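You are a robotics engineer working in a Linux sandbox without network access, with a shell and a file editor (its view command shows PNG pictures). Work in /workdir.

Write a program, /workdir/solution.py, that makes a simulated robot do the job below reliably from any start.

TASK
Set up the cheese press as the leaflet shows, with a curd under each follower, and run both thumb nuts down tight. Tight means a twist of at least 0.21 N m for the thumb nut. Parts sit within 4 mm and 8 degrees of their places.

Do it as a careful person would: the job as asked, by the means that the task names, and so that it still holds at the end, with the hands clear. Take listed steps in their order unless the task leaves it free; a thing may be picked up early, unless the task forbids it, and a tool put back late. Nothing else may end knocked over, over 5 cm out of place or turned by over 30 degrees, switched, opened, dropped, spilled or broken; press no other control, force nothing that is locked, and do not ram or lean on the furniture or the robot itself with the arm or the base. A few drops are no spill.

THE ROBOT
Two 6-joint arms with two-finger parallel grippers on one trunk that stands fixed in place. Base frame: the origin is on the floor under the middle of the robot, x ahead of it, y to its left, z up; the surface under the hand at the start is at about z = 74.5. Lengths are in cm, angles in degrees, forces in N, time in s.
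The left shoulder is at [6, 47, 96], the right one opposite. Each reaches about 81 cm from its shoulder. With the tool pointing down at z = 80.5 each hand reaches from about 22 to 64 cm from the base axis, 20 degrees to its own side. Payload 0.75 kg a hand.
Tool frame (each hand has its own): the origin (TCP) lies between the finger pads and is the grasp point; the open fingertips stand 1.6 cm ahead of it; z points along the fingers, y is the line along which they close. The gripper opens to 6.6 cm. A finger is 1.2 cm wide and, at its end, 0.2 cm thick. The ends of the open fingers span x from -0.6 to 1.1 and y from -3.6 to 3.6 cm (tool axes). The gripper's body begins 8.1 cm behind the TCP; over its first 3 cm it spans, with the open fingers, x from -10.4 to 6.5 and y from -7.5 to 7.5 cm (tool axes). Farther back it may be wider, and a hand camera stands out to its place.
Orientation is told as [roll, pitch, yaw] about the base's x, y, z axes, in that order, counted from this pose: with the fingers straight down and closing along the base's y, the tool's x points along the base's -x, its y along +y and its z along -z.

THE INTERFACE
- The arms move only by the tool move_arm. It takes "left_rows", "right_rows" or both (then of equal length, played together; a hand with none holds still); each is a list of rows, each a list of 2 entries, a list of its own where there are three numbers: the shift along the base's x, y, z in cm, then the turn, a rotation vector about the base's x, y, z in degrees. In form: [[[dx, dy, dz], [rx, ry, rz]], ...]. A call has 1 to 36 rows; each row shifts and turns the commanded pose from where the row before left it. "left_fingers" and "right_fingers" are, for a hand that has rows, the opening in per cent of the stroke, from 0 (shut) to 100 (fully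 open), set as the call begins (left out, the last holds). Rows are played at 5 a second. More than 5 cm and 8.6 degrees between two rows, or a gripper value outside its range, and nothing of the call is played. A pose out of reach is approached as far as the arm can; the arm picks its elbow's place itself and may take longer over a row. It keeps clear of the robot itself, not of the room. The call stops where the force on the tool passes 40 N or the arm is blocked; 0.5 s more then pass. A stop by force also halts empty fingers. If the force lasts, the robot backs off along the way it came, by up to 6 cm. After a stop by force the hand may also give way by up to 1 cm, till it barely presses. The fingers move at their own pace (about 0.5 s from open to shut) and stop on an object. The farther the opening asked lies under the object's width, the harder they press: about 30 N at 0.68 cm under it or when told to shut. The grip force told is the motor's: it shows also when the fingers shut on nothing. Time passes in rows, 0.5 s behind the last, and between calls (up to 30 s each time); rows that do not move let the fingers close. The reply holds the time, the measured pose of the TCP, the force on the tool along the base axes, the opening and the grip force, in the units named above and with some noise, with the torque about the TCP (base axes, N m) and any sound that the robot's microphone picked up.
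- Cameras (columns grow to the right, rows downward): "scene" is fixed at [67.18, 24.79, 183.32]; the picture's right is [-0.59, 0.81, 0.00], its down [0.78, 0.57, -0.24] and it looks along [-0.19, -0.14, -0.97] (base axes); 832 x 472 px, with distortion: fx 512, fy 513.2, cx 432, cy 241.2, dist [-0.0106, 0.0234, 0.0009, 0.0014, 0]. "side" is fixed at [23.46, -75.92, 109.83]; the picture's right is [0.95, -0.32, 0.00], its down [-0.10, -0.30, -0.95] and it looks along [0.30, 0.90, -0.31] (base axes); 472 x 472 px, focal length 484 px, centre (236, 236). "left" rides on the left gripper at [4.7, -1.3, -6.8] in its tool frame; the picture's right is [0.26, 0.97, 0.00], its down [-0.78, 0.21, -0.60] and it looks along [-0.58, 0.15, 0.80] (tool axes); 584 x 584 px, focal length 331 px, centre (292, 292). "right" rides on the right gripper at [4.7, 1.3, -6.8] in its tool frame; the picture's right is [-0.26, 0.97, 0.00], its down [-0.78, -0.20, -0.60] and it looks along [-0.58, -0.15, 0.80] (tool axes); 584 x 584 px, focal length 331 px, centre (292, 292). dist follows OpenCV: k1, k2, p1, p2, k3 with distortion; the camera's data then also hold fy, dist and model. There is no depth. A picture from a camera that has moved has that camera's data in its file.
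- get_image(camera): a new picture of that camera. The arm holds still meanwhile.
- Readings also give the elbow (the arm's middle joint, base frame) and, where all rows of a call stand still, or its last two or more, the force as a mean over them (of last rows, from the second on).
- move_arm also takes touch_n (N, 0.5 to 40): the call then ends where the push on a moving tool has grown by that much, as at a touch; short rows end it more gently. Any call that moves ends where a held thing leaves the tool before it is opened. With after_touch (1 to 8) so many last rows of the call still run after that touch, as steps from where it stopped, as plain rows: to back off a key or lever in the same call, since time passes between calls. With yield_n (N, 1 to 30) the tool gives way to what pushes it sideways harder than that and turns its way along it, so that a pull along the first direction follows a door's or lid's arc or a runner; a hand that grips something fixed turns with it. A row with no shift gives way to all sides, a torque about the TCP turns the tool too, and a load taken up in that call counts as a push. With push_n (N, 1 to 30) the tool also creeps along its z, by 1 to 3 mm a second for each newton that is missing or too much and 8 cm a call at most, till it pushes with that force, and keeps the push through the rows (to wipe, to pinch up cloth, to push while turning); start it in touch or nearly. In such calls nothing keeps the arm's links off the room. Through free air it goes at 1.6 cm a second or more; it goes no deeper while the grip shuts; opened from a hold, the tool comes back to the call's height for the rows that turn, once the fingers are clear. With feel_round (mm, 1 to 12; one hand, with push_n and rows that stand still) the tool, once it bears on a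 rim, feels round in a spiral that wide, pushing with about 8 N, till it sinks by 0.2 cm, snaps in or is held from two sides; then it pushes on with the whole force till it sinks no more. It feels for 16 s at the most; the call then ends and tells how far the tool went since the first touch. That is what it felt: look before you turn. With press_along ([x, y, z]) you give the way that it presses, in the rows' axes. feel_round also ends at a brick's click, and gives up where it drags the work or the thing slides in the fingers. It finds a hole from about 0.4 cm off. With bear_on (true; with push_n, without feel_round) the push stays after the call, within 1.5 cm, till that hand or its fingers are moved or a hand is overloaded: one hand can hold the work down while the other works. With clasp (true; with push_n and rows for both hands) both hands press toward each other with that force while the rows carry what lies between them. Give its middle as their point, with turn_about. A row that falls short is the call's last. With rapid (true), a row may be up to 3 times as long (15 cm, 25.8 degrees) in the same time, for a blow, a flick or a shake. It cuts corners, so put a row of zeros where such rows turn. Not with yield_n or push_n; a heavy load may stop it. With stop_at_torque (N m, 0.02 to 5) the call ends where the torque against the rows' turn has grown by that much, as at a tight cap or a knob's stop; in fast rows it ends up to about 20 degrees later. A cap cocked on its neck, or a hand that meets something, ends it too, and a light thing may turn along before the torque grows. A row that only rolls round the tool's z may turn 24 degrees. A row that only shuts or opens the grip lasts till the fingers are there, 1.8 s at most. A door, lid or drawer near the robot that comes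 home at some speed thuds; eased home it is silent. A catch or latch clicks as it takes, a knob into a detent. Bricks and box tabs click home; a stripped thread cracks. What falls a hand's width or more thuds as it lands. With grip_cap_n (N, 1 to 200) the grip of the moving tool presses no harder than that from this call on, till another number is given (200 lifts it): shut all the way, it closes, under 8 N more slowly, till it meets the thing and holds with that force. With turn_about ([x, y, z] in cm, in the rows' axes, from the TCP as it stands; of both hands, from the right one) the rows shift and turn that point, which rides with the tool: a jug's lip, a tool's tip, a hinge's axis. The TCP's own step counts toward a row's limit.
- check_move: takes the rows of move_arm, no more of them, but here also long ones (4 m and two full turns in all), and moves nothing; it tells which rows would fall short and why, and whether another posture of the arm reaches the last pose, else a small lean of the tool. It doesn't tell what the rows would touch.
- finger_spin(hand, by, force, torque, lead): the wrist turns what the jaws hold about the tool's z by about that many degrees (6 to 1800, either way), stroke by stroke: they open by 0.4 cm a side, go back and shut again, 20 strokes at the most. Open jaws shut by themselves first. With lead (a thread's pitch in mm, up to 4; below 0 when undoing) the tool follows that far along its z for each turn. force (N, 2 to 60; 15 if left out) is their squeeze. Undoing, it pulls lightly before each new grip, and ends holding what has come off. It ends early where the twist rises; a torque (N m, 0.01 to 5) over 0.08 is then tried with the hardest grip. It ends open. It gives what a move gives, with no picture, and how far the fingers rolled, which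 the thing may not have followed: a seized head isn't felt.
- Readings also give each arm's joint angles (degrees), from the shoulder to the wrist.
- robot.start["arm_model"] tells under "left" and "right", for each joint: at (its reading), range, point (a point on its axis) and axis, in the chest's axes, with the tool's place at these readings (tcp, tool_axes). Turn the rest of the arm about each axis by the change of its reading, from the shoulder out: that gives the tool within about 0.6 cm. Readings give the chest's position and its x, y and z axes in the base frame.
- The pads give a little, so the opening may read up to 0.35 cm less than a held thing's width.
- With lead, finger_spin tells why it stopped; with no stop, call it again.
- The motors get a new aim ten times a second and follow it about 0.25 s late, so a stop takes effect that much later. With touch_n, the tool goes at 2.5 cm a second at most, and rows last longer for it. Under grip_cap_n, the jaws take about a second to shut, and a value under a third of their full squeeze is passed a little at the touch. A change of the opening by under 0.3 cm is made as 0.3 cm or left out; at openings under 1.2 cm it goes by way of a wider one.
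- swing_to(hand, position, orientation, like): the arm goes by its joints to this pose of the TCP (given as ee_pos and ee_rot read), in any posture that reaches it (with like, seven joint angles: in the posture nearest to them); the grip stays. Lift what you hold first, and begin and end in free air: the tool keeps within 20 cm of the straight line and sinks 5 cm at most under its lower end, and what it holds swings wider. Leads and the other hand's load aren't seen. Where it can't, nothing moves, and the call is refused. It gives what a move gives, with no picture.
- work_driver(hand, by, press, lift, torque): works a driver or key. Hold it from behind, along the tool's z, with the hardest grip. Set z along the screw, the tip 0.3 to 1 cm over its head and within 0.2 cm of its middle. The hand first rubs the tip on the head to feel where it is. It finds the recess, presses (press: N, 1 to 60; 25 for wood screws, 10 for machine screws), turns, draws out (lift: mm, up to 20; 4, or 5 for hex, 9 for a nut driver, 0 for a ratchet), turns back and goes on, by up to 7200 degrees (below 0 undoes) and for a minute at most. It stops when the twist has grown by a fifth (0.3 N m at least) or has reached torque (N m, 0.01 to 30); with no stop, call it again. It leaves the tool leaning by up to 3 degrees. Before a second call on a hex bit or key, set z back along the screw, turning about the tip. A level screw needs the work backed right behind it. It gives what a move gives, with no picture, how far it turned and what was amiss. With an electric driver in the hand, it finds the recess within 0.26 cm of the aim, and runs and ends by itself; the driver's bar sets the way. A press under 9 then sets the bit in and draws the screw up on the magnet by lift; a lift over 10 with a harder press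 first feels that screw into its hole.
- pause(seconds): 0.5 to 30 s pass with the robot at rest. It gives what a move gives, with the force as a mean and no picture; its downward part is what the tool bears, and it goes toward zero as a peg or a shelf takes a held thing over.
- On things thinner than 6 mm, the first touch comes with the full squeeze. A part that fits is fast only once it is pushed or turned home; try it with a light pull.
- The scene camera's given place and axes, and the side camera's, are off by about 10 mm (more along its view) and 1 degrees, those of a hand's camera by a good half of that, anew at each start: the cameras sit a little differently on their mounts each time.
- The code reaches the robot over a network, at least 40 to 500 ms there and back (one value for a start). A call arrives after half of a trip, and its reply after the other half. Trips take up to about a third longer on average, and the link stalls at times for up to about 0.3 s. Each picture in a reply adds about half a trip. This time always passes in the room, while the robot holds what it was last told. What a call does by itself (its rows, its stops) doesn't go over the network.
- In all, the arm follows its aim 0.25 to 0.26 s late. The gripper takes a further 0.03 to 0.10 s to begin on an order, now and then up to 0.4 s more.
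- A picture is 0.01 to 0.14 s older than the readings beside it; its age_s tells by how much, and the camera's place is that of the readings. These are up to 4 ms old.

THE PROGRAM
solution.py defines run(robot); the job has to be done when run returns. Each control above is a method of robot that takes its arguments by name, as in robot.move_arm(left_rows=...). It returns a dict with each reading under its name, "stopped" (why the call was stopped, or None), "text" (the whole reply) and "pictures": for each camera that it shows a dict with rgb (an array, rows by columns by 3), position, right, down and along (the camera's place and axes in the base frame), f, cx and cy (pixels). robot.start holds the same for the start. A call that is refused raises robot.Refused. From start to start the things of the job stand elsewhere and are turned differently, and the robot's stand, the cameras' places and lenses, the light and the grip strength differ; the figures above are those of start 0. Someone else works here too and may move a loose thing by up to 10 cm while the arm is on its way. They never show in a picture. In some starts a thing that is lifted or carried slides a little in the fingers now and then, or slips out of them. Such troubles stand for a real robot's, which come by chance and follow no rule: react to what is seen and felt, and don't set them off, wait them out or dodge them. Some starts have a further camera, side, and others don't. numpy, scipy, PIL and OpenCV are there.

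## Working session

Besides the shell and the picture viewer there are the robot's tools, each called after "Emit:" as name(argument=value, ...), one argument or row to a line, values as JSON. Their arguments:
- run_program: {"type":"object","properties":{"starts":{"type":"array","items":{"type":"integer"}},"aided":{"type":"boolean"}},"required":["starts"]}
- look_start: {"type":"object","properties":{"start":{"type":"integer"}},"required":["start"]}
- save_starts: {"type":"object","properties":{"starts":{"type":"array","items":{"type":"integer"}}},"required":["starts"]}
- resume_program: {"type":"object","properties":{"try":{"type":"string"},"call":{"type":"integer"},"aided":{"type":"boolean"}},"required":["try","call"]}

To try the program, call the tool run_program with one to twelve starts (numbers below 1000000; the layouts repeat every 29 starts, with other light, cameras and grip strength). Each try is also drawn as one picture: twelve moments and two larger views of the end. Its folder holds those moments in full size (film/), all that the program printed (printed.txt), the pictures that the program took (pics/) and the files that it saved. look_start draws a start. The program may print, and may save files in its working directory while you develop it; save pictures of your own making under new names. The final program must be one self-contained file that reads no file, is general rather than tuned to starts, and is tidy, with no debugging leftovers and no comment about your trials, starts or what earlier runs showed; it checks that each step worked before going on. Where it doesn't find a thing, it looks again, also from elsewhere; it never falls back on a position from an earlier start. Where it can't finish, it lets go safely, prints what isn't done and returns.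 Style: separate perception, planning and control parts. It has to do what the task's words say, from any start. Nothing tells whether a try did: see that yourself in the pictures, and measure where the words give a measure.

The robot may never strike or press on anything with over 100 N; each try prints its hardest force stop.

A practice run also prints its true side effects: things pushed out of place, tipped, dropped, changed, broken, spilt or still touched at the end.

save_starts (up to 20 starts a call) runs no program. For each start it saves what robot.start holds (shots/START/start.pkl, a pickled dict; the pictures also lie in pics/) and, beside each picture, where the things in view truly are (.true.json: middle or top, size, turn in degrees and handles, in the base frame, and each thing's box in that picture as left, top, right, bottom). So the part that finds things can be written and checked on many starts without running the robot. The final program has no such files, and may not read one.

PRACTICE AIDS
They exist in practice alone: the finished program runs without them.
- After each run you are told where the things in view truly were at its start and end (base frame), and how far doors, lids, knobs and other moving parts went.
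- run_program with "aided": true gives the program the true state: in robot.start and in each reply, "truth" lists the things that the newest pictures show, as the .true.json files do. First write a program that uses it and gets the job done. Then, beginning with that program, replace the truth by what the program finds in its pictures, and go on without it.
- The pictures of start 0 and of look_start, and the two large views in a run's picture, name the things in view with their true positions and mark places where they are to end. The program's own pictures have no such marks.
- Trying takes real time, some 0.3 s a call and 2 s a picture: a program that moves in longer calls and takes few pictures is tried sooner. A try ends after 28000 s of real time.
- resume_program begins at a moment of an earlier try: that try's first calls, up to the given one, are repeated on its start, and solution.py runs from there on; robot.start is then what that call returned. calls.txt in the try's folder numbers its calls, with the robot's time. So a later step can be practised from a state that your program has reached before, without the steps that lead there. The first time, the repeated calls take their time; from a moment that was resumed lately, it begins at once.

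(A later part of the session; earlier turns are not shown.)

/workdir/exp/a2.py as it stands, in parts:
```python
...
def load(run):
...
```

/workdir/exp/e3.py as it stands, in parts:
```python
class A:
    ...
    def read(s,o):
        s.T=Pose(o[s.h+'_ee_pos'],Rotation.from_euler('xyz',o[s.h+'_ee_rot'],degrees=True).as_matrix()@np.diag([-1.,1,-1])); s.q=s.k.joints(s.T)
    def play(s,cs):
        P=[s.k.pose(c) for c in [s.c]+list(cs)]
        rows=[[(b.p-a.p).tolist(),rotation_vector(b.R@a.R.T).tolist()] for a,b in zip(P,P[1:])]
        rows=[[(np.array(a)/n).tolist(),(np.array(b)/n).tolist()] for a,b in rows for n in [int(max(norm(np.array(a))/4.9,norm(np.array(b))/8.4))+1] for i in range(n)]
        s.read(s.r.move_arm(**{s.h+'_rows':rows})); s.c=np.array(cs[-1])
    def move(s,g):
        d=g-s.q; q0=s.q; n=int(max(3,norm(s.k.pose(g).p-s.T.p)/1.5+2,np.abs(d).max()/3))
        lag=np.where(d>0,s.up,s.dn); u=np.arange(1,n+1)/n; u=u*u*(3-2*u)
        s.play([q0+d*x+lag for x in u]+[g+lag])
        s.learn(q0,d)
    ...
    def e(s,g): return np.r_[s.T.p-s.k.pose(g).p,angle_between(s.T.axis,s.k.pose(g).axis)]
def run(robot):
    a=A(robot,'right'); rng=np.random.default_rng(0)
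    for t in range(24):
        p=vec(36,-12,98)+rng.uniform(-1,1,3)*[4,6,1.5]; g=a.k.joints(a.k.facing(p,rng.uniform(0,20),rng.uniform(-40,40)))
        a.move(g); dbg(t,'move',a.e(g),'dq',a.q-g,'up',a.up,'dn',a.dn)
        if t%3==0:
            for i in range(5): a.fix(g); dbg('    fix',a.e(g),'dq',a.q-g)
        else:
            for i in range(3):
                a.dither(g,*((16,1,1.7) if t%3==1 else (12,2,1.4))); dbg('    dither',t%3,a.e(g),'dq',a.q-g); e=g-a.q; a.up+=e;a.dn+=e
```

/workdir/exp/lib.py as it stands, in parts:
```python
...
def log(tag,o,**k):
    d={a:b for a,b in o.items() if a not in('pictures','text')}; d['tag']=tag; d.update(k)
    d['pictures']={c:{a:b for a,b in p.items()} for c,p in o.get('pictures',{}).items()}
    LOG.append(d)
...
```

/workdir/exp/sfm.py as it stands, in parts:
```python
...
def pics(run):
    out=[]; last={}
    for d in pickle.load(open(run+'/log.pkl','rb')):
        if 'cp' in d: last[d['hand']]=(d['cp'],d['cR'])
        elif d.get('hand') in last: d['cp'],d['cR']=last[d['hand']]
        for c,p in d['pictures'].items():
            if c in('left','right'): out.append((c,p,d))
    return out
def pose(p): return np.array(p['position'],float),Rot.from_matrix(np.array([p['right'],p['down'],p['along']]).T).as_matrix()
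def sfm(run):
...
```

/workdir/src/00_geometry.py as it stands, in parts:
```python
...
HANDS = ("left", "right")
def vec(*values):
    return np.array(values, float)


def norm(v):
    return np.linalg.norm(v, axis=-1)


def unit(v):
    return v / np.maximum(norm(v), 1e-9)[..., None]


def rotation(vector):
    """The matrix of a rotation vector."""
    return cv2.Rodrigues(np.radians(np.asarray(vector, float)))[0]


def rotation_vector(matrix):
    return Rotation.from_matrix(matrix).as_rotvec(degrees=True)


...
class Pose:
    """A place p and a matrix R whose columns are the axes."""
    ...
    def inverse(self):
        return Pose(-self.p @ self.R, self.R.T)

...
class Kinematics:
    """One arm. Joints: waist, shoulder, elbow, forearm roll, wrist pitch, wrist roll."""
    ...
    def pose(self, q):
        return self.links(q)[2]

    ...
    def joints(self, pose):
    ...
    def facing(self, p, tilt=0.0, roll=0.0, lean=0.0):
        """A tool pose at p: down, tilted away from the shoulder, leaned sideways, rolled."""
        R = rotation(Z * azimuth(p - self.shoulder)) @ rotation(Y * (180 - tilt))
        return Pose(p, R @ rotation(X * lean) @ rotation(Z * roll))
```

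```bash
cd /workdir; d=$(ls -d runs/* | tail -1); tail -n +43 $d/dev.txt | head -56 | tr -s ' '| cut -c1-170; tail -1 $d/dev.txt
```

```text
9 move [ 0.07 -0.23 0.25 0.74] dq [-0.03 -0.64 0.5 -0.55 -0.37 0.1 ] up [ 0.49 0.91 0.1 -0.41 0.48 0.6 ] dn [-0.1 -1.46 -1.47 -0.43 -0.28 -0.16]
 fix [ 0.11 -0.08 0.2 0.46] dq [ 0.04 -0.08 -0.27 -0.46 0.24 0.15]
 fix [-0.13 -0.07 -0.41 0.21] dq [ 0.04 -0.02 0.82 0.04 -0.59 0.28]
 fix [ 0.1 -0.05 0.19 0.17] dq [-0.16 -0.08 -0.24 0.09 0.17 0.07]
 fix [-0.28 0.29 -0.13 0.21] dq [ 0.49 0.18 -0.03 0.04 0.05 0.13]
 fix [ 0.05 -0.11 0.18 0.17] dq [-0.17 -0.23 0.01 0.08 0.07 0.16]
10 move [0.06 0.13 0.22 0.18] dq [-0.02 0.21 -0.74 0.18 0.51 -0.11] up [ 0.26 0.92 -0.08 0.07 0.02 0.61] dn [-0.09 -1.47 -0.83 -0.67 -0.24 -0.13]
 dither 1 [ 0.04 -0.04 -0.18 0.46] dq [-0.27 0.15 0.12 0.45 -0.12 -0.2 ]
 dither 1 [-0.02 -0.03 0.03 0.24] dq [ 0.02 0.08 -0.19 -0.09 0.33 -0.03]
 dither 1 [0.07 0.09 0.02 0.17] dq [-0.03 0.13 -0.23 0.1 -0.04 -0.11]
11 move [-0.08 -0.06 0.14 0.24] dq [ 0.12 -0.15 -0.07 -0.21 0.35 -0.14] up [ 0.45 0.61 0.26 -0.33 -0.25 0.99] dn [ 0.15 -1.72 -0.52 -0.99 -0.66 0.31]
 dither 2 [-0.02 0.03 0.03 0.3 ] dq [-0.05 0.14 -0.27 0.22 0.34 0.09]
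 dither 2 [-0.06 0.01 0.18 0.25] dq [ 0.1 -0.28 0.07 -0.07 -0.03 0.12]
 dither 2 [ 0.08 0.07 -0.07 0.04] dq [-0.01 0.24 -0.21 -0.03 0. 0.08]
12 move [-0.09 -0.07 0.06 0.38] dq [-0.1 -0.4 0.47 0.3 -0.36 -0.18] up [ 0.45 0.64 0.34 -0.66 -0.46 0.83] dn [ 0.19 -1.53 -0.25 -1.2 -0.72 0.07]
 fix [-0.06 -0.21 -0.1 0.15] dq [-0.12 -0.22 0.48 -0.05 -0.13 -0.15]
 fix [-0.07 0.11 0.07 0.1 ] dq [ 0.2 -0.03 -0.08 -0.1 0.02 -0.09]
 fix [-0.06 -0.16 -0.16 0.39] dq [-0.22 -0.02 0.3 0.31 0.02 -0.62]
 fix [ 0.02 -0.02 0.03 0.27] dq [ 0.09 -0.03 -0.01 -0.33 0.02 0.39]
 fix [0. 0.02 0.07 0.11] dq [-0.01 -0.06 -0.04 0.06 0.01 -0.87]
13 move [ 0.01 0.09 -0.1 0.24] dq [ 0.13 0.3 -0.25 -0.14 0.16 0.43] up [ 0.44 0.6 0.23 -0.77 -0.49 0.89] dn [ 0.13 -1.55 -0.63 -0.95 -0.73 0.27]
 dither 1 [-0.03 -0.01 -0.26 0.46] dq [-0.05 0.32 0.01 0.13 0.12 -0.12]
 dither 1 [0.14 0.06 0.32 0.41] dq [ 0.02 -0.05 -0.52 -0.22 0.23 0.08]
 dither 1 [-0.07 0.05 -0.01 0.19] dq [ 0.05 -0.11 0.18 0.13 -0.21 0.01]
14 move [-0.11 0.04 -0.11 0.29] dq [ 0.24 -0.14 0.48 -0.32 -0.54 0.1 ] up [ 0.26 0.55 0.42 -0.71 -0.47 0.85] dn [ 0.05 -1.66 -0.64 -0.76 -0.49 0.27]
 dither 2 [ 0.05 -0.09 -0.34 0.21] dq [-0.03 0.12 0.47 -0.22 -0.49 0.08]
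 dither 2 [-0.12 -0.01 0.02 0.27] dq [-0. -0.17 0.21 0.32 -0.06 -0.08]
 dither 2 [0.04 0.01 0.39 0.33] dq [ 0.09 -0.21 -0.4 -0.34 0.4 0.15]
15 move [0.08 0.07 0.05 0.08] dq [-0.06 0.2 -0.39 0.1 0.24 -0.31] up [ 0.22 0.75 0.4 -0.54 -0.39 0.79] dn [ 0.03 -1.54 -0.81 -0.56 -0.5 0.34]
 fix [-0.09 -0.12 -0.06 0.12] dq [-0.06 -0.23 0.41 0.14 -0.12 0.14]
 fix [0.06 0.21 0.03 0.31] dq [-0.02 0.28 -0.42 0.33 0.01 -0.11]
 fix [-0.09 -0.01 -0.09 0.18] dq [ 0.04 -0. 0.14 0.1 0.02 -0.03]
 fix [-0. -0. -0.09 0.05] dq [-0. -0. 0.18 0.01 -0.23 -0.02]
 fix [0.12 0.11 0.21 0.45] dq [-0.05 -0.05 -0.26 0.05 -0.15 -0.08]
16 move [ 0.13 -0.13 0.04 0.1 ] dq [-0.2 -0.05 -0.01 -0.04 0.04 -0.49] up [ 0.45 0.66 0.22 -0.57 -0.18 0.85] dn [ 0.12 -1.44 -0.72 -1.01 -0.43 0.64]
 dither 1 [-0.02 0.07 -0.11 0.18] dq [ 0.17 0.1 0.07 -0.25 -0.19 0.26]
 dither 1 [-0.05 -0.01 0.06 0.27] dq [-0.02 0.03 -0.2 0.17 0.4 0.06]
 dither 1 [ 0.05 -0.01 -0.05 0.11] dq [-0.06 0. 0.11 0.04 -0.22 -0.39]
17 move [ 0.12 -0.04 0.05 0.62] dq [ 0.1 -0. -0.09 -0.61 -0.04 0.37] up [ 0.3 0.52 0.28 -0.35 -0.15 0.66] dn [ 0.01 -1.58 -0.63 -0.54 -0.41 0.61]
 dither 2 [-0.1 0.03 -0.04 0.16] dq [ 0.15 0. 0.06 -0.11 0.05 0.59]
 dither 2 [0.1 0.13 0.05 0.55] dq [-0. -0.07 0.02 0.01 -0.5 -0.08]
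 dither 2 [-0.05 -0.1 -0.17 0.44] dq [ 0. 0.11 0.13 -0.1 0.19 0.14]
18 move [-0.06 0. -0.05 0.4 ] dq [ 0.07 0.21 -0.3 -0.06 0.5 -0.18] up [ 0.1 0.41 0.28 -0.04 -0.04 0.15] dn [-0.16 -1.77 -0.75 -0.34 -0.5 0.02]
 fix [ 0.03 -0.04 -0.08 0.32] dq [ 0.07 -0.05 0.26 -0.36 -0.32 0.25]
 fix [ 0.11 -0.17 0.02 0.01] dq [-0.24 -0.12 0.16 0.09 -0.04 -0.11]
 fix [0.09 0.1 0.1 0.22] dq [-0.02 0.11 -0.31 0.04 -0.01 -0.1 ]
 fix [-0.04 -0.09 -0.19 0.27] dq [ 0. 0.06 0.23 -0.08 -0.03 -0.06]
 fix [0.08 0.04 0.12 0.24] dq [-0.01 -0.02 -0.15 -0.09 -0.06 -0.14]
19 move [-0.01 -0.05 0.35 0.52] dq [-0.14 -0.48 0.06 0.27 -0.06 -0.08] up [ 0.22 0.67 0.03 -0.29 0.1 0.03] dn [-0.02 -1.57 -0.8 -0.45 -0.23 0.08]
 dither 1 [ 0. -0.04 0.31 0.42] dq [ 0.02 -0.39 0. -0.15 -0.01 -0.02]
 dither 1 [ 0.06 -0.02 0.08 0.14] dq [-0.02 -0.02 -0.12 -0.12 0.05 0.06]
 dither 1 [-0.07 -0.02 -0.45 0.59] dq [-0.02 0.4 0.21 0.16 -0.04 -0.07]
20 move [ 0.03 -0.04 0.38 0.45] dq [-0.32 -0.2 -0.49 0.65 0.67 -0.96] up [ 0.46 0.73 0.28 -0.17 -0.1 0.35] dn [ 0.09 -1.43 -0.75 -1.04 -0.7 0.78]
 dither 2 [0.2 0.17 0.22 0.16] dq [-0.12 0.32 -0.83 0.2 0.42 -0.15]
 dither 2 [-0.1 -0.14 0.12 0.22] dq [-0.14 -0.42 0.31 0.29 0.02 -0.41]
 dither 2 [-0.14 -0.04 -0.3 0.6 ] dq [ 0.15 0.25 0.14 -0.12 0.21 0.39]
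real s 242 cpu 1
```

```bash
cd /workdir; cat > exp/a4.py <<'E'
import sys,pickle
exec(open('src/00_geometry.py').read())
np.set_printoptions(precision=2,suppress=True,linewidth=200)
st,L=pickle.load(open(sys.argv[1]+'/log.pkl','rb')); h='right'; K=Kinematics([6,-47,96])
rd=lambda o:Pose(o[h+'_ee_pos'],Rotation.from_euler('xyz',o[h+'_ee_rot'],degrees=True).as_matrix()@np.diag([-1.,1,-1]))
C=rd(st); out=[]
for n,k,o in L:
    if n!='move_arm': continue
    for a,b in k[h+'_rows']: C=Pose(C.p+a,rotation(b)@C.R)
    T=rd(o); q=K.joints(T); c=K.joints(C)
    J=np.array([np.r_[(K.pose(q+e*.01).p-T.p)/100,np.radians(rotation_vector(K.pose(q+e*.01).R@T.R.T))]/np.radians(.01) for e in np.eye(6)])
    tau=J@np.r_[o[h+'_contact_force'],o[h+'_moment']]; out.append((c,q,tau,len(k[h+'_rows'])))
c,q,tau,n=map(np.array,zip(*out)); lag=c-q
for j in range(6):
    a=np.polyfit(tau[:,j],lag[:,j],1); r=lag[:,j]-np.polyval(a,tau[:,j]); print(j,'deg/Nm',a,'res',r.std().round(2),'corr',np.corrcoef(tau[:,j],lag[:,j])[0,1].round(2),'lag range',np.percentile(lag[:,j],[3,97]),'tau',np.percentile(tau[:,j],[3,97]))
from PIL import Image,ImageDraw
im=Image.new('RGB',(1500,1200),'white'); d=ImageDraw.Draw(im)
for j in range(6):
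    a=np.polyfit(tau[:,j],lag[:,j],1); y0=100+200*j; d.line([0,y0,1500,y0],fill='gray')
    for s,col in((lag[:,j],'blue'),(np.polyval(a,tau[:,j]),'red')):
        d.line([(10+13*i,y0-55*v) for i,v in enumerate(s)],fill=col)
    for i in range(1,len(q)):
        m=q[i,j]-q[i-1,j]; d.ellipse([8+13*i,y0-55*lag[i,j]-3,14+13*i,y0-55*lag[i,j]+3],fill='gray' if n[i]>3 else 'green' if m>.1 else 'orange' if m<-.1 else 'black')
im.save('v/a.png')
E
python3 exp/a4.py runs/008_start1
```

```text
0 deg/Nm [-0.39  0.19] res 0.17 corr -0.97 lag range [-0.07  2.4 ] tau [-5.83  0.41]
1 deg/Nm [-0.02 -0.37] res 0.76 corr -0.03 lag range [-1.71  0.86] tau [-1.7   2.27]
2 deg/Nm [-0.12 -0.42] res 0.38 corr -0.62 lag range [-1.3   0.37] tau [-3.87  4.12]
3 deg/Nm [-0.13 -0.55] res 0.31 corr -0.1 lag range [-1.04  0.04] tau [-0.73  0.21]
4 deg/Nm [ 0.02 -0.15] res 0.41 corr 0.08 lag range [-0.94  0.5 ] tau [-2.61  2.64]
5 deg/Nm [-3.56  0.43] res 0.33 corr -0.95 lag range [-2.77  1.08] tau [-0.06  0.87]
```

View /workdir/v/a.png

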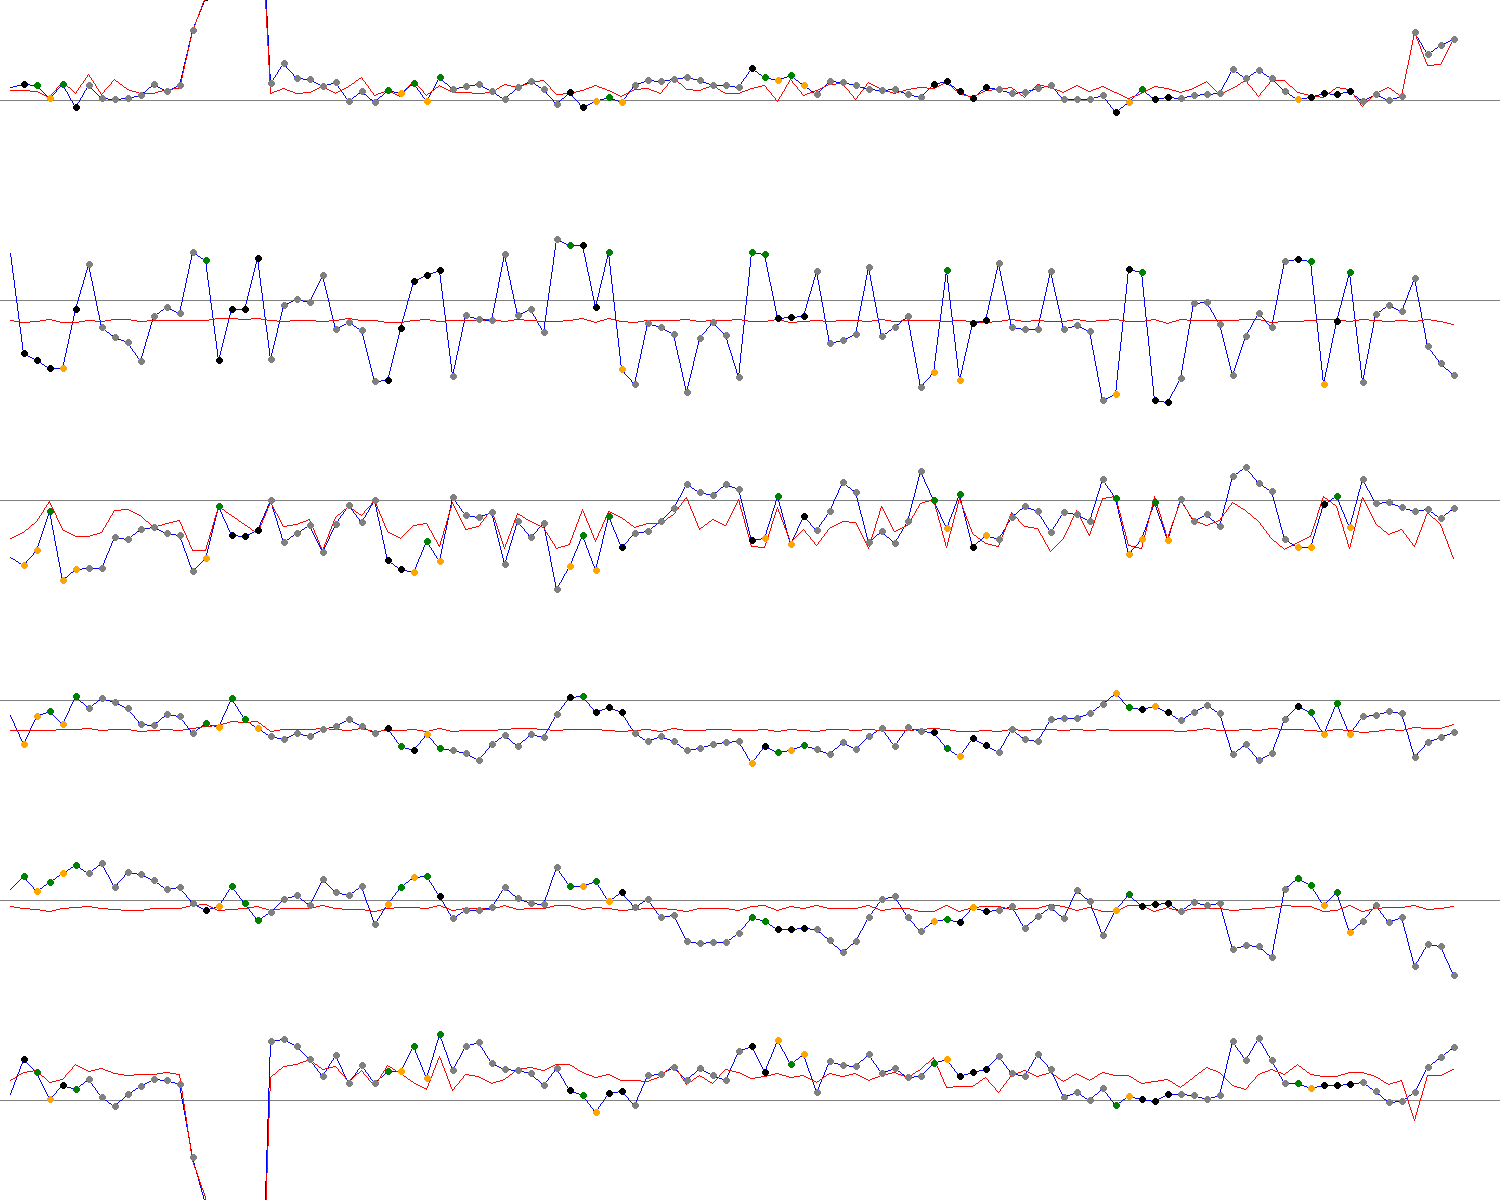

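```bash
cd /workdir; python3 - <<'E'
s=open('exp/e3.py').read()
s=s[:s.index('def run(robot)')]+'''def run(robot):
    a=A(robot,'right'); g=a.k.joints(a.k.facing(vec(48,-25,95),10,0)); a.move(g); out=[]
    tri=lambda t:np.abs((t%4)-2)-1
    for i in range(150):
        c=g+vec(1,2,1.5,1.5,1.5,1.5)*tri(i/15+vec(0,.7,1.4,2.1,2.8,3.5)); a.play([c]*(1 if i<90 else 4)); out.append((c-g,a.q-g))
    np.save('ramp.npy',out)
'''
open('exp/e4.py','w').write(s)
E
cat src/00_geometry.py exp/e4.py src/90_dev.py > solution.py
cat > plot.py <<'E'
from PIL import Image,ImageDraw
import numpy as np
def plots(panels,out='v/a.png',cols=3,w=520,h=400):
    rows=(len(panels)+cols-1)//cols; im=Image.new('RGB',(cols*w,rows*h),'white'); d=ImageDraw.Draw(im)
    for k,(title,series) in enumerate(panels):
        xs=np.concatenate([s[0] for s in series]); ys=np.concatenate([s[1] for s in series]); x0,y0=k%cols*w,k//cols*h
        f=lambda x,y:(x0+20+(w-40)*(x-xs.min())/(np.ptp(xs)+1e-9),y0+h-20-(h-50)*(y-ys.min())/(np.ptp(ys)+1e-9))
        d.rectangle([x0,y0,x0+w,y0+h],outline='gray'); d.text((x0+5,y0+5),f'{title} x[{xs.min():.2f},{xs.max():.2f}] y[{ys.min():.2f},{ys.max():.2f}]',fill='black')
        for s,c in zip(series,['blue','red','green','orange','purple','black']*5):
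            P=[f(x,y) for x,y in zip(s[0],s[1])]
            if len(s)<3: d.line(P,fill=c)
            for x,y in P: d.ellipse([x-1.5,y-1.5,x+1.5,y+1.5],fill=c)
    im.save(out)
E
```

```text
(no output)
```

Emit:
run_program(
  starts=[1],
)

```text
start 1: the program ran to its end; ended at 184 s after 151 calls; force stops 0; side effects: none; picture: runs/009_start1/film.png
truly, at the start (base frame, cm): cheese press base middle [45.1, 4.8, 83.3], turned -76.0 degrees; whey pan middle [64.5, 42.9, 76.3], turned 1.0 degrees; cheese mold middle [51.2, 49.0, 78.2], turned 93.0 degrees; cheese curd middle [55.2, -16.8, 77.5], turned -93.0 degrees; follower middle [38.3, -14.8, 77.5], turned 165.0 degrees; cheese mold middle [48.7, 37.6, 78.5], turned -109.0 degrees; cheese curd middle [54.8, -25.8, 77.5], turned -93.0 degrees; follower middle [47.6, -19.5, 77.7], turned -83.0 degrees; press bar middle [63.1, -25.6, 77.1], turned -93.0 degrees; press spring middle [47.7, 20.6, 77.0], turned -150.0 degrees; press spring middle [35.7, 23.1, 76.0], turned 160.0 degrees; thumb nut middle [54.4, -32.6, 76.3], turned -146.0 degrees; thumb nut middle [37.5, -27.9, 75.7], turned -91.0 degrees; second cheese press parts board middle [52.9, -25.2, 75.4], turned -93.0 degrees; first cheese press parts board middle [53.5, 34.0, 75.6], turned -90.0 degrees
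truly, at the end (base frame, cm): cheese press base middle [45.1, 4.8, 83.3], turned -76.0 degrees; whey pan middle [64.5, 42.9, 76.3], turned 1.0 degrees; cheese mold middle [51.2, 49.0, 78.2], turned 93.0 degrees; cheese curd middle [55.2, -16.8, 77.5], turned -93.0 degrees; follower middle [38.3, -14.8, 77.5], turned 165.0 degrees; cheese mold middle [48.7, 37.6, 78.5], turned -109.0 degrees; cheese curd middle [54.8, -25.8, 77.5], turned -93.0 degrees; follower middle [47.6, -19.5, 77.7], turned -83.0 degrees; press bar middle [63.1, -25.6, 77.1], turned -93.0 degrees; press spring middle [47.7, 20.6, 77.0], turned -150.0 degrees; press spring middle [35.7, 23.1, 76.0], turned 160.0 degrees; thumb nut middle [54.4, -32.6, 76.3], turned -146.0 degrees; thumb nut middle [37.5, -27.9, 75.7], turned -91.0 degrees; second cheese press parts board middle [52.9, -25.2, 75.4], turned -93.0 degrees; first cheese press parts board middle [53.5, 34.0, 75.6], turned -90.0 degrees
```

```bash
cd /workdir; d=$(ls -d runs/* | tail -1); tail -1 $d/dev.txt; python3 -c "
from plot import *
r=np.load('$d/ramp.npy'); c,q=r[:,0],r[:,1]
plots([(f'j{j} meas vs cmd',[(c[a:b,j],q[a:b,j]) for a,b in((0,61),(60,91),(90,150))]) for j in range(6)])"
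```

```text
real s 125 cpu 1
```

View /workdir/v/a.png

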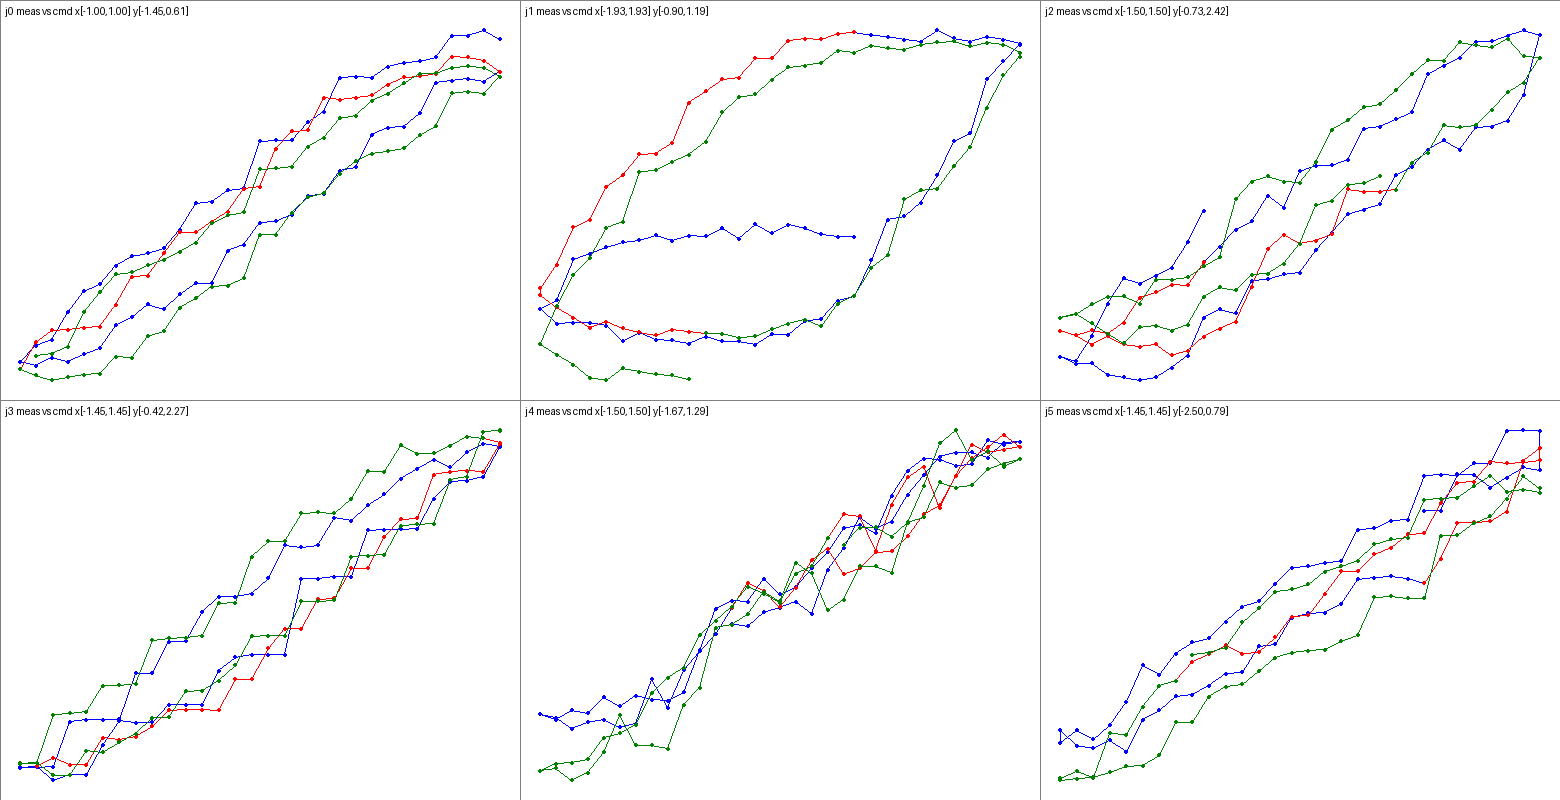

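```bash
cd /workdir
cat > src/20_calibration.py <<'E'


# ======================================================================================
# PERCEPTION
# ======================================================================================

class View:
    """A picture together with the true pose of its camera (x right, y down, z along)."""

    def __init__(self, picture, camera, tool=None, opening=None):
        self.rgb = np.asarray(picture["rgb"])
        self.f = vec(picture["f"], picture.get("fy", picture["f"]))
        self.centre = vec(picture["cx"], picture["cy"]) - 0.5
        self.dist = np.asarray(picture.get("dist", np.zeros(5)), float)
        self.camera, self.tool, self.opening = camera, tool, opening
        self.size = vec(self.rgb.shape[1], self.rgb.shape[0])

    def project(self, points):
        """Pixels of points; those behind the camera land far outside the picture."""
        local = self.camera.local(points)
        xy = local[..., :2] / np.maximum(local[..., 2:], 1e-3)
        if self.dist.any():
            k1, k2, p1, p2, k3 = self.dist
            x, y = np.moveaxis(np.clip(xy, -2, 2), -1, 0)
            r2 = x * x + y * y
            gain = 1 + r2 * (k1 + r2 * (k2 + r2 * k3))
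            xy = np.stack([x * gain + 2 * p1 * x * y + p2 * (r2 + 2 * x * x),
                           y * gain + p1 * (r2 + 2 * y * y) + 2 * p2 * x * y], -1)
        return xy * self.f + self.centre

    def inside(self, pixels, margin=0.0):
        return np.all((pixels >= margin) & (pixels <= self.size - 1 - margin), axis=-1)


def told_camera(picture):
    axes = np.array([picture["right"], picture["down"], picture["along"]], float).T
    return Pose(picture["position"], Rotation.from_matrix(axes).as_matrix())


class HandEye:
    """How one arm's true joints and camera mount differ from what its motors tell."""

    SPREAD = vec(2, 2, 2, 3, 3, 3, 0.6, 0.6, 0.6, 0.6, 0.6, 0.6, 0.4, 0.4, 0.4)

    def __init__(self, kinematics):
        self.kinematics = kinematics
        self.errors = np.zeros(len(self.SPREAD))

    def joint_error(self, q):
        """Offsets of the joints, and the sag of three of them under the arm's weight."""
        upper = np.sin(np.radians(q[1] + Kinematics.UPPER_BEND))
        fore, hand = np.sin(np.radians(q[1] + q[2])), np.sin(np.radians(q[1] + q[2] + q[4]))
        sag = self.errors[12:] * vec(upper + 0.5 * fore, fore + 0.3 * hand, hand)
        return self.errors[:6] + vec(0, sag[0], sag[1], 0, sag[2], 0)

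    def tool(self, told_joints):
        return self.kinematics.pose(told_joints + self.joint_error(told_joints))

    def camera(self, told_joints, told):
        mount = self.kinematics.pose(told_joints).inverse() @ told
        mount = Pose(mount.p + self.errors[6:9], rotation(self.errors[9:12]) @ mount.R)
        return self.tool(told_joints) @ mount


def match_features(views):
    """Tracks of texture points over the views: rows of (view, track), and their rays."""
    sift = cv2.SIFT_create(1600, contrastThreshold=0.012)
    rays, descriptors = [], []
    for view in views:
        lit = cv2.erode((cv2.blur(view.rgb.max(2), (9, 9)) > 45).astype(np.uint8), np.ones((15, 15)))
        keys, found = sift.detectAndCompute(cv2.cvtColor(view.rgb, cv2.COLOR_RGB2GRAY), lit)
        pixels = np.array([k.pt for k in keys]).reshape(-1, 2) - 0.25
        ray = np.c_[(pixels - view.centre) / view.f, np.ones(len(pixels))]
        downward = unit(ray) @ view.camera.R[2] < -0.35
        rays.append(ray[downward])
        descriptors.append(unit(np.sqrt(found[downward])) if len(keys) else np.zeros((0, 128)))
    first = np.cumsum([0] + [len(r) for r in rays])
    group = np.arange(first[-1])

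    def root(i):
        while group[i] != i:
            i = group[i]
        return i

    for a, b in itertools.combinations(range(len(views)), 2):
        if min(len(rays[a]), len(rays[b])) < 20:
            continue
        likeness = descriptors[a] @ descriptors[b].T
        best = likeness.argmax(1)
        second, top = np.partition(likeness, -2, axis=1)[:, -2:].T
        i = np.flatnonzero(1 - top < 0.62 * (1 - second))
        ray_a, ray_b = unit(rays[a][i]) @ views[a].camera.R.T, unit(rays[b][best[i]]) @ views[b].camera.R.T
        baseline = unit(views[b].camera.p - views[a].camera.p)
        i = i[np.abs(np.cross(ray_a, ray_b) @ baseline) < 0.22]
        if len(i) < 14:
            continue
        agree = cv2.findEssentialMat(rays[a][i, :2], rays[b][best[i], :2], np.eye(3), cv2.RANSAC, 0.999, 0.003)[1]
        if agree is not None and agree.sum() >= 14:
            for k in i[agree[:, 0] > 0]:
                group[root(first[a] + k)] = root(first[b] + best[k])
    view_of = np.repeat(np.arange(len(views)), np.diff(first))
    track_of = np.array([root(i) for i in range(first[-1])])
    seen = np.bincount(track_of)
    seen_apart = np.bincount(np.unique(np.c_[track_of, view_of], axis=0)[:, 0])
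    keep = (seen[track_of] >= 2) & (seen == seen_apart)[track_of]
    return view_of[keep], np.unique(track_of[keep], return_inverse=True)[1], unit(np.vstack(rays))[keep]


def triangulate(origins, rays, track_of):
    """The point nearest to each track's rays, and how well the rays' spread fixes it."""
    across = np.eye(3) - rays[:, :, None] * rays[:, None, :]
    A, b = np.zeros((track_of.max() + 1, 3, 3)), np.zeros((track_of.max() + 1, 3))
    np.add.at(A, track_of, across)
    np.add.at(b, track_of, np.einsum("nij,nj->ni", across, origins))
    return np.linalg.solve(A + 1e-9 * np.eye(3), b[..., None])[..., 0], A


def calibrate(shots):
    """Sets the errors of the HandEyes from shots (hand_eye, told joints, picture).

    They are those with which the rays to each texture point meet. Returns the median
    miss in pixels and the least number of rays that either camera has within a pixel.
    """
    eyes = list(dict.fromkeys(eye for eye, _, _ in shots))
    told = [told_camera(picture) for _, _, picture in shots]
    views = [View(picture, eye.camera(q, t)) for (eye, q, picture), t in zip(shots, told)]
    view_of, track_of, rays = match_features(views)
    spread = np.tile(HandEye.SPREAD, len(eyes))

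    def misses(errors):
        for eye, own in zip(eyes, errors.reshape(len(eyes), -1)):
            eye.errors = own.copy()
        cameras = [eye.camera(q, t) for (eye, q, _), t in zip(shots, told)]
        origins = np.array([c.p for c in cameras])[view_of]
        world = np.einsum("nij,nj->ni", np.array([c.R for c in cameras])[view_of], rays)
        points, firmness = triangulate(origins, world, track_of)
        return (unit(points[track_of] - origins) - world) * views[0].f[0], points[:, 2] - TABLE_Z, firmness

    errors = np.concatenate([eye.errors for eye in eyes])
    for scale in np.r_[np.geomspace(15, 0.6, 12), 0.6, 0.6, 0.6]:
        miss, height, firmness = misses(errors)
        firm = np.linalg.eigvalsh(firmness)[:, 0] > 0.02
        worst = np.zeros(len(firm))
        np.maximum.at(worst, track_of, norm(miss))
        trust = firm / (1 + (worst / scale) ** 2)
        on_table = trust * (np.abs(height) < 0.3) * (scale < 1) / (1 + (height / 0.1) ** 2)

        def residuals(e):
            miss, height, _ = misses(e)
            return np.r_[(miss * trust[track_of, None]).ravel(), 2 * height * on_table, 2 * e / spread]

        now = residuals(errors)
        slopes = np.array([(residuals(errors + 0.01 * e) - now) / 0.01 for e in np.eye(len(errors))])
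        errors = errors - np.linalg.solve(slopes @ slopes.T, slopes @ now)
    miss = norm(misses(errors)[0])
    good = np.bincount(view_of[miss < 1], minlength=len(shots))
    return np.median(miss), min(sum(n for n, shot in zip(good, shots) if shot[0] is eye) for eye in eyes)
E
cat >> src/00_geometry.py <<'E'


TABLE_Z = 74.5
E
cat > exp/a5.py <<'E'
import sys,pickle,time; sys.path.insert(0,'exp')
exec(open('src/00_geometry.py').read()+open('src/20_calibration.py').read())
from sfm import pics
np.set_printoptions(precision=2,suppress=True,linewidth=200)
for run in sys.argv[1:]:
    P=pics(run); res=[]
    for sel in (slice(0,None,2),slice(1,None,2),slice(0,None)):
        eyes={h:HandEye(Kinematics([6,47 if h=='left' else -47,96])) for h in HANDS}
        shots=[(eyes[c],eyes[c].kinematics.joints(Pose(d[c+'_ee_pos'],Rotation.from_euler('xyz',d[c+'_ee_rot'],degrees=True).as_matrix()@np.diag([-1.,1,-1]))),p) for c,p,d in P][sel]
        t=time.time(); print(run,calibrate(shots),round(time.time()-t,1))
        for h in HANDS:
            e=eyes[h]; q=e.kinematics.joints(e.kinematics.facing(vec(35,0,85))); T=e.tool(q)
            print('  ',e.errors,'tool',T.p,T.axis*57.3)
E
export OMP_NUM_THREADS=1; python3 exp/a5.py runs/006_start0 runs/006_start19
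```

```text
runs/006_start0 (np.float64(0.367536100158006), np.int64(1772)) 15.9
   [-0.07  0.35 -0.48  0.76  3.99 -1.08 -0.13 -0.03 -0.04 -0.01  0.72 -0.04 -0.25 -0.   -0.13] tool [34.55  1.1  85.27] [ -1.2    3.4  -57.19]
   [-0.47 -0.85  0.79  1.21  1.78  1.12  0.2  -0.44 -0.11 -0.03  0.11  0.09  0.02  0.01 -0.07] tool [34.59 -0.73 85.4 ] [ -1.94  -0.85 -57.26]
runs/006_start0 (np.float64(0.3435949080931406), np.int64(2327)) 17.9
   [-0.16  0.14 -0.37  0.75  3.94 -1.19 -0.15 -0.06 -0.12 -0.03  0.76 -0.04 -0.14 -0.02 -0.08] tool [34.47  1.06 85.28] [ -1.2    3.37 -57.19]
   [-0.45 -0.83  0.67  1.24  1.94  1.17  0.23 -0.39 -0.2   0.02  0.08  0.09  0.05 -0.04 -0.03] tool [34.57 -0.71 85.43] [ -1.99  -0.89 -57.26]
runs/006_start0 (np.float64(0.4568244450979485), np.int64(4039)) 60.4
   [-0.15  0.23 -0.48  0.77  4.01 -1.09 -0.16 -0.04 -0.1  -0.03  0.76 -0.04 -0.23 -0.01 -0.15] tool [34.5   1.05 85.36] [ -1.15   3.33 -57.19]
   [-0.49 -1.04  0.87  1.21  1.87  1.13  0.21 -0.42 -0.17 -0.01  0.1   0.08  0.1  -0.06 -0.09] tool [34.59 -0.76 85.46] [ -1.95  -0.88 -57.26]
runs/006_start19 (np.float64(0.3380853302497293), np.int64(2848)) 16.2
   [-1.24  0.41  0.25  2.   -0.69  0.67  0.71  0.07 -0.71  0.33  0.15  0.01 -0.04 -0.06  0.05] tool [34.6  -0.35 84.57] [  1.75   0.85 -57.27]
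   [-0.13  0.7   0.16 -1.5   2.3   0.25 -0.54  0.24  0.49  0.21  0.31 -0.02 -0.16 -0.03 -0.04] tool [35.04 -1.15 84.49] [ -0.28  -3.26 -57.21]
runs/006_start19 (np.float64(0.3349432215174443), np.int64(2105)) 20.1
   [-1.2   0.24  0.06  1.93 -0.5   0.71  0.75  0.14 -0.94  0.38  0.16 -0.   -0.02  0.03 -0.02] tool [34.62 -0.34 84.76] [  1.72   0.78 -57.27]
   [ 0.    0.41  0.15 -1.57  2.5   0.18 -0.5   0.2   0.33  0.19  0.26 -0.02 -0.09 -0.03 -0.16] tool [34.94 -1.12 84.68] [ -0.21  -3.29 -57.21]
runs/006_start19 (np.float64(0.41829164518629985), np.int64(4388)) 67.7
   [-1.2   0.45  0.05  1.97 -0.57  0.64  0.76  0.14 -0.93  0.41  0.14 -0.    0.01  0.01  0.02] tool [34.63 -0.33 84.54] [  1.67   0.92 -57.27]
   [-0.    0.66  0.04 -1.54  2.39  0.26 -0.54  0.23  0.45  0.2   0.3  -0.02 -0.15  0.   -0.08] tool [34.96 -1.08 84.57] [ -0.23  -3.25 -57.21]
```

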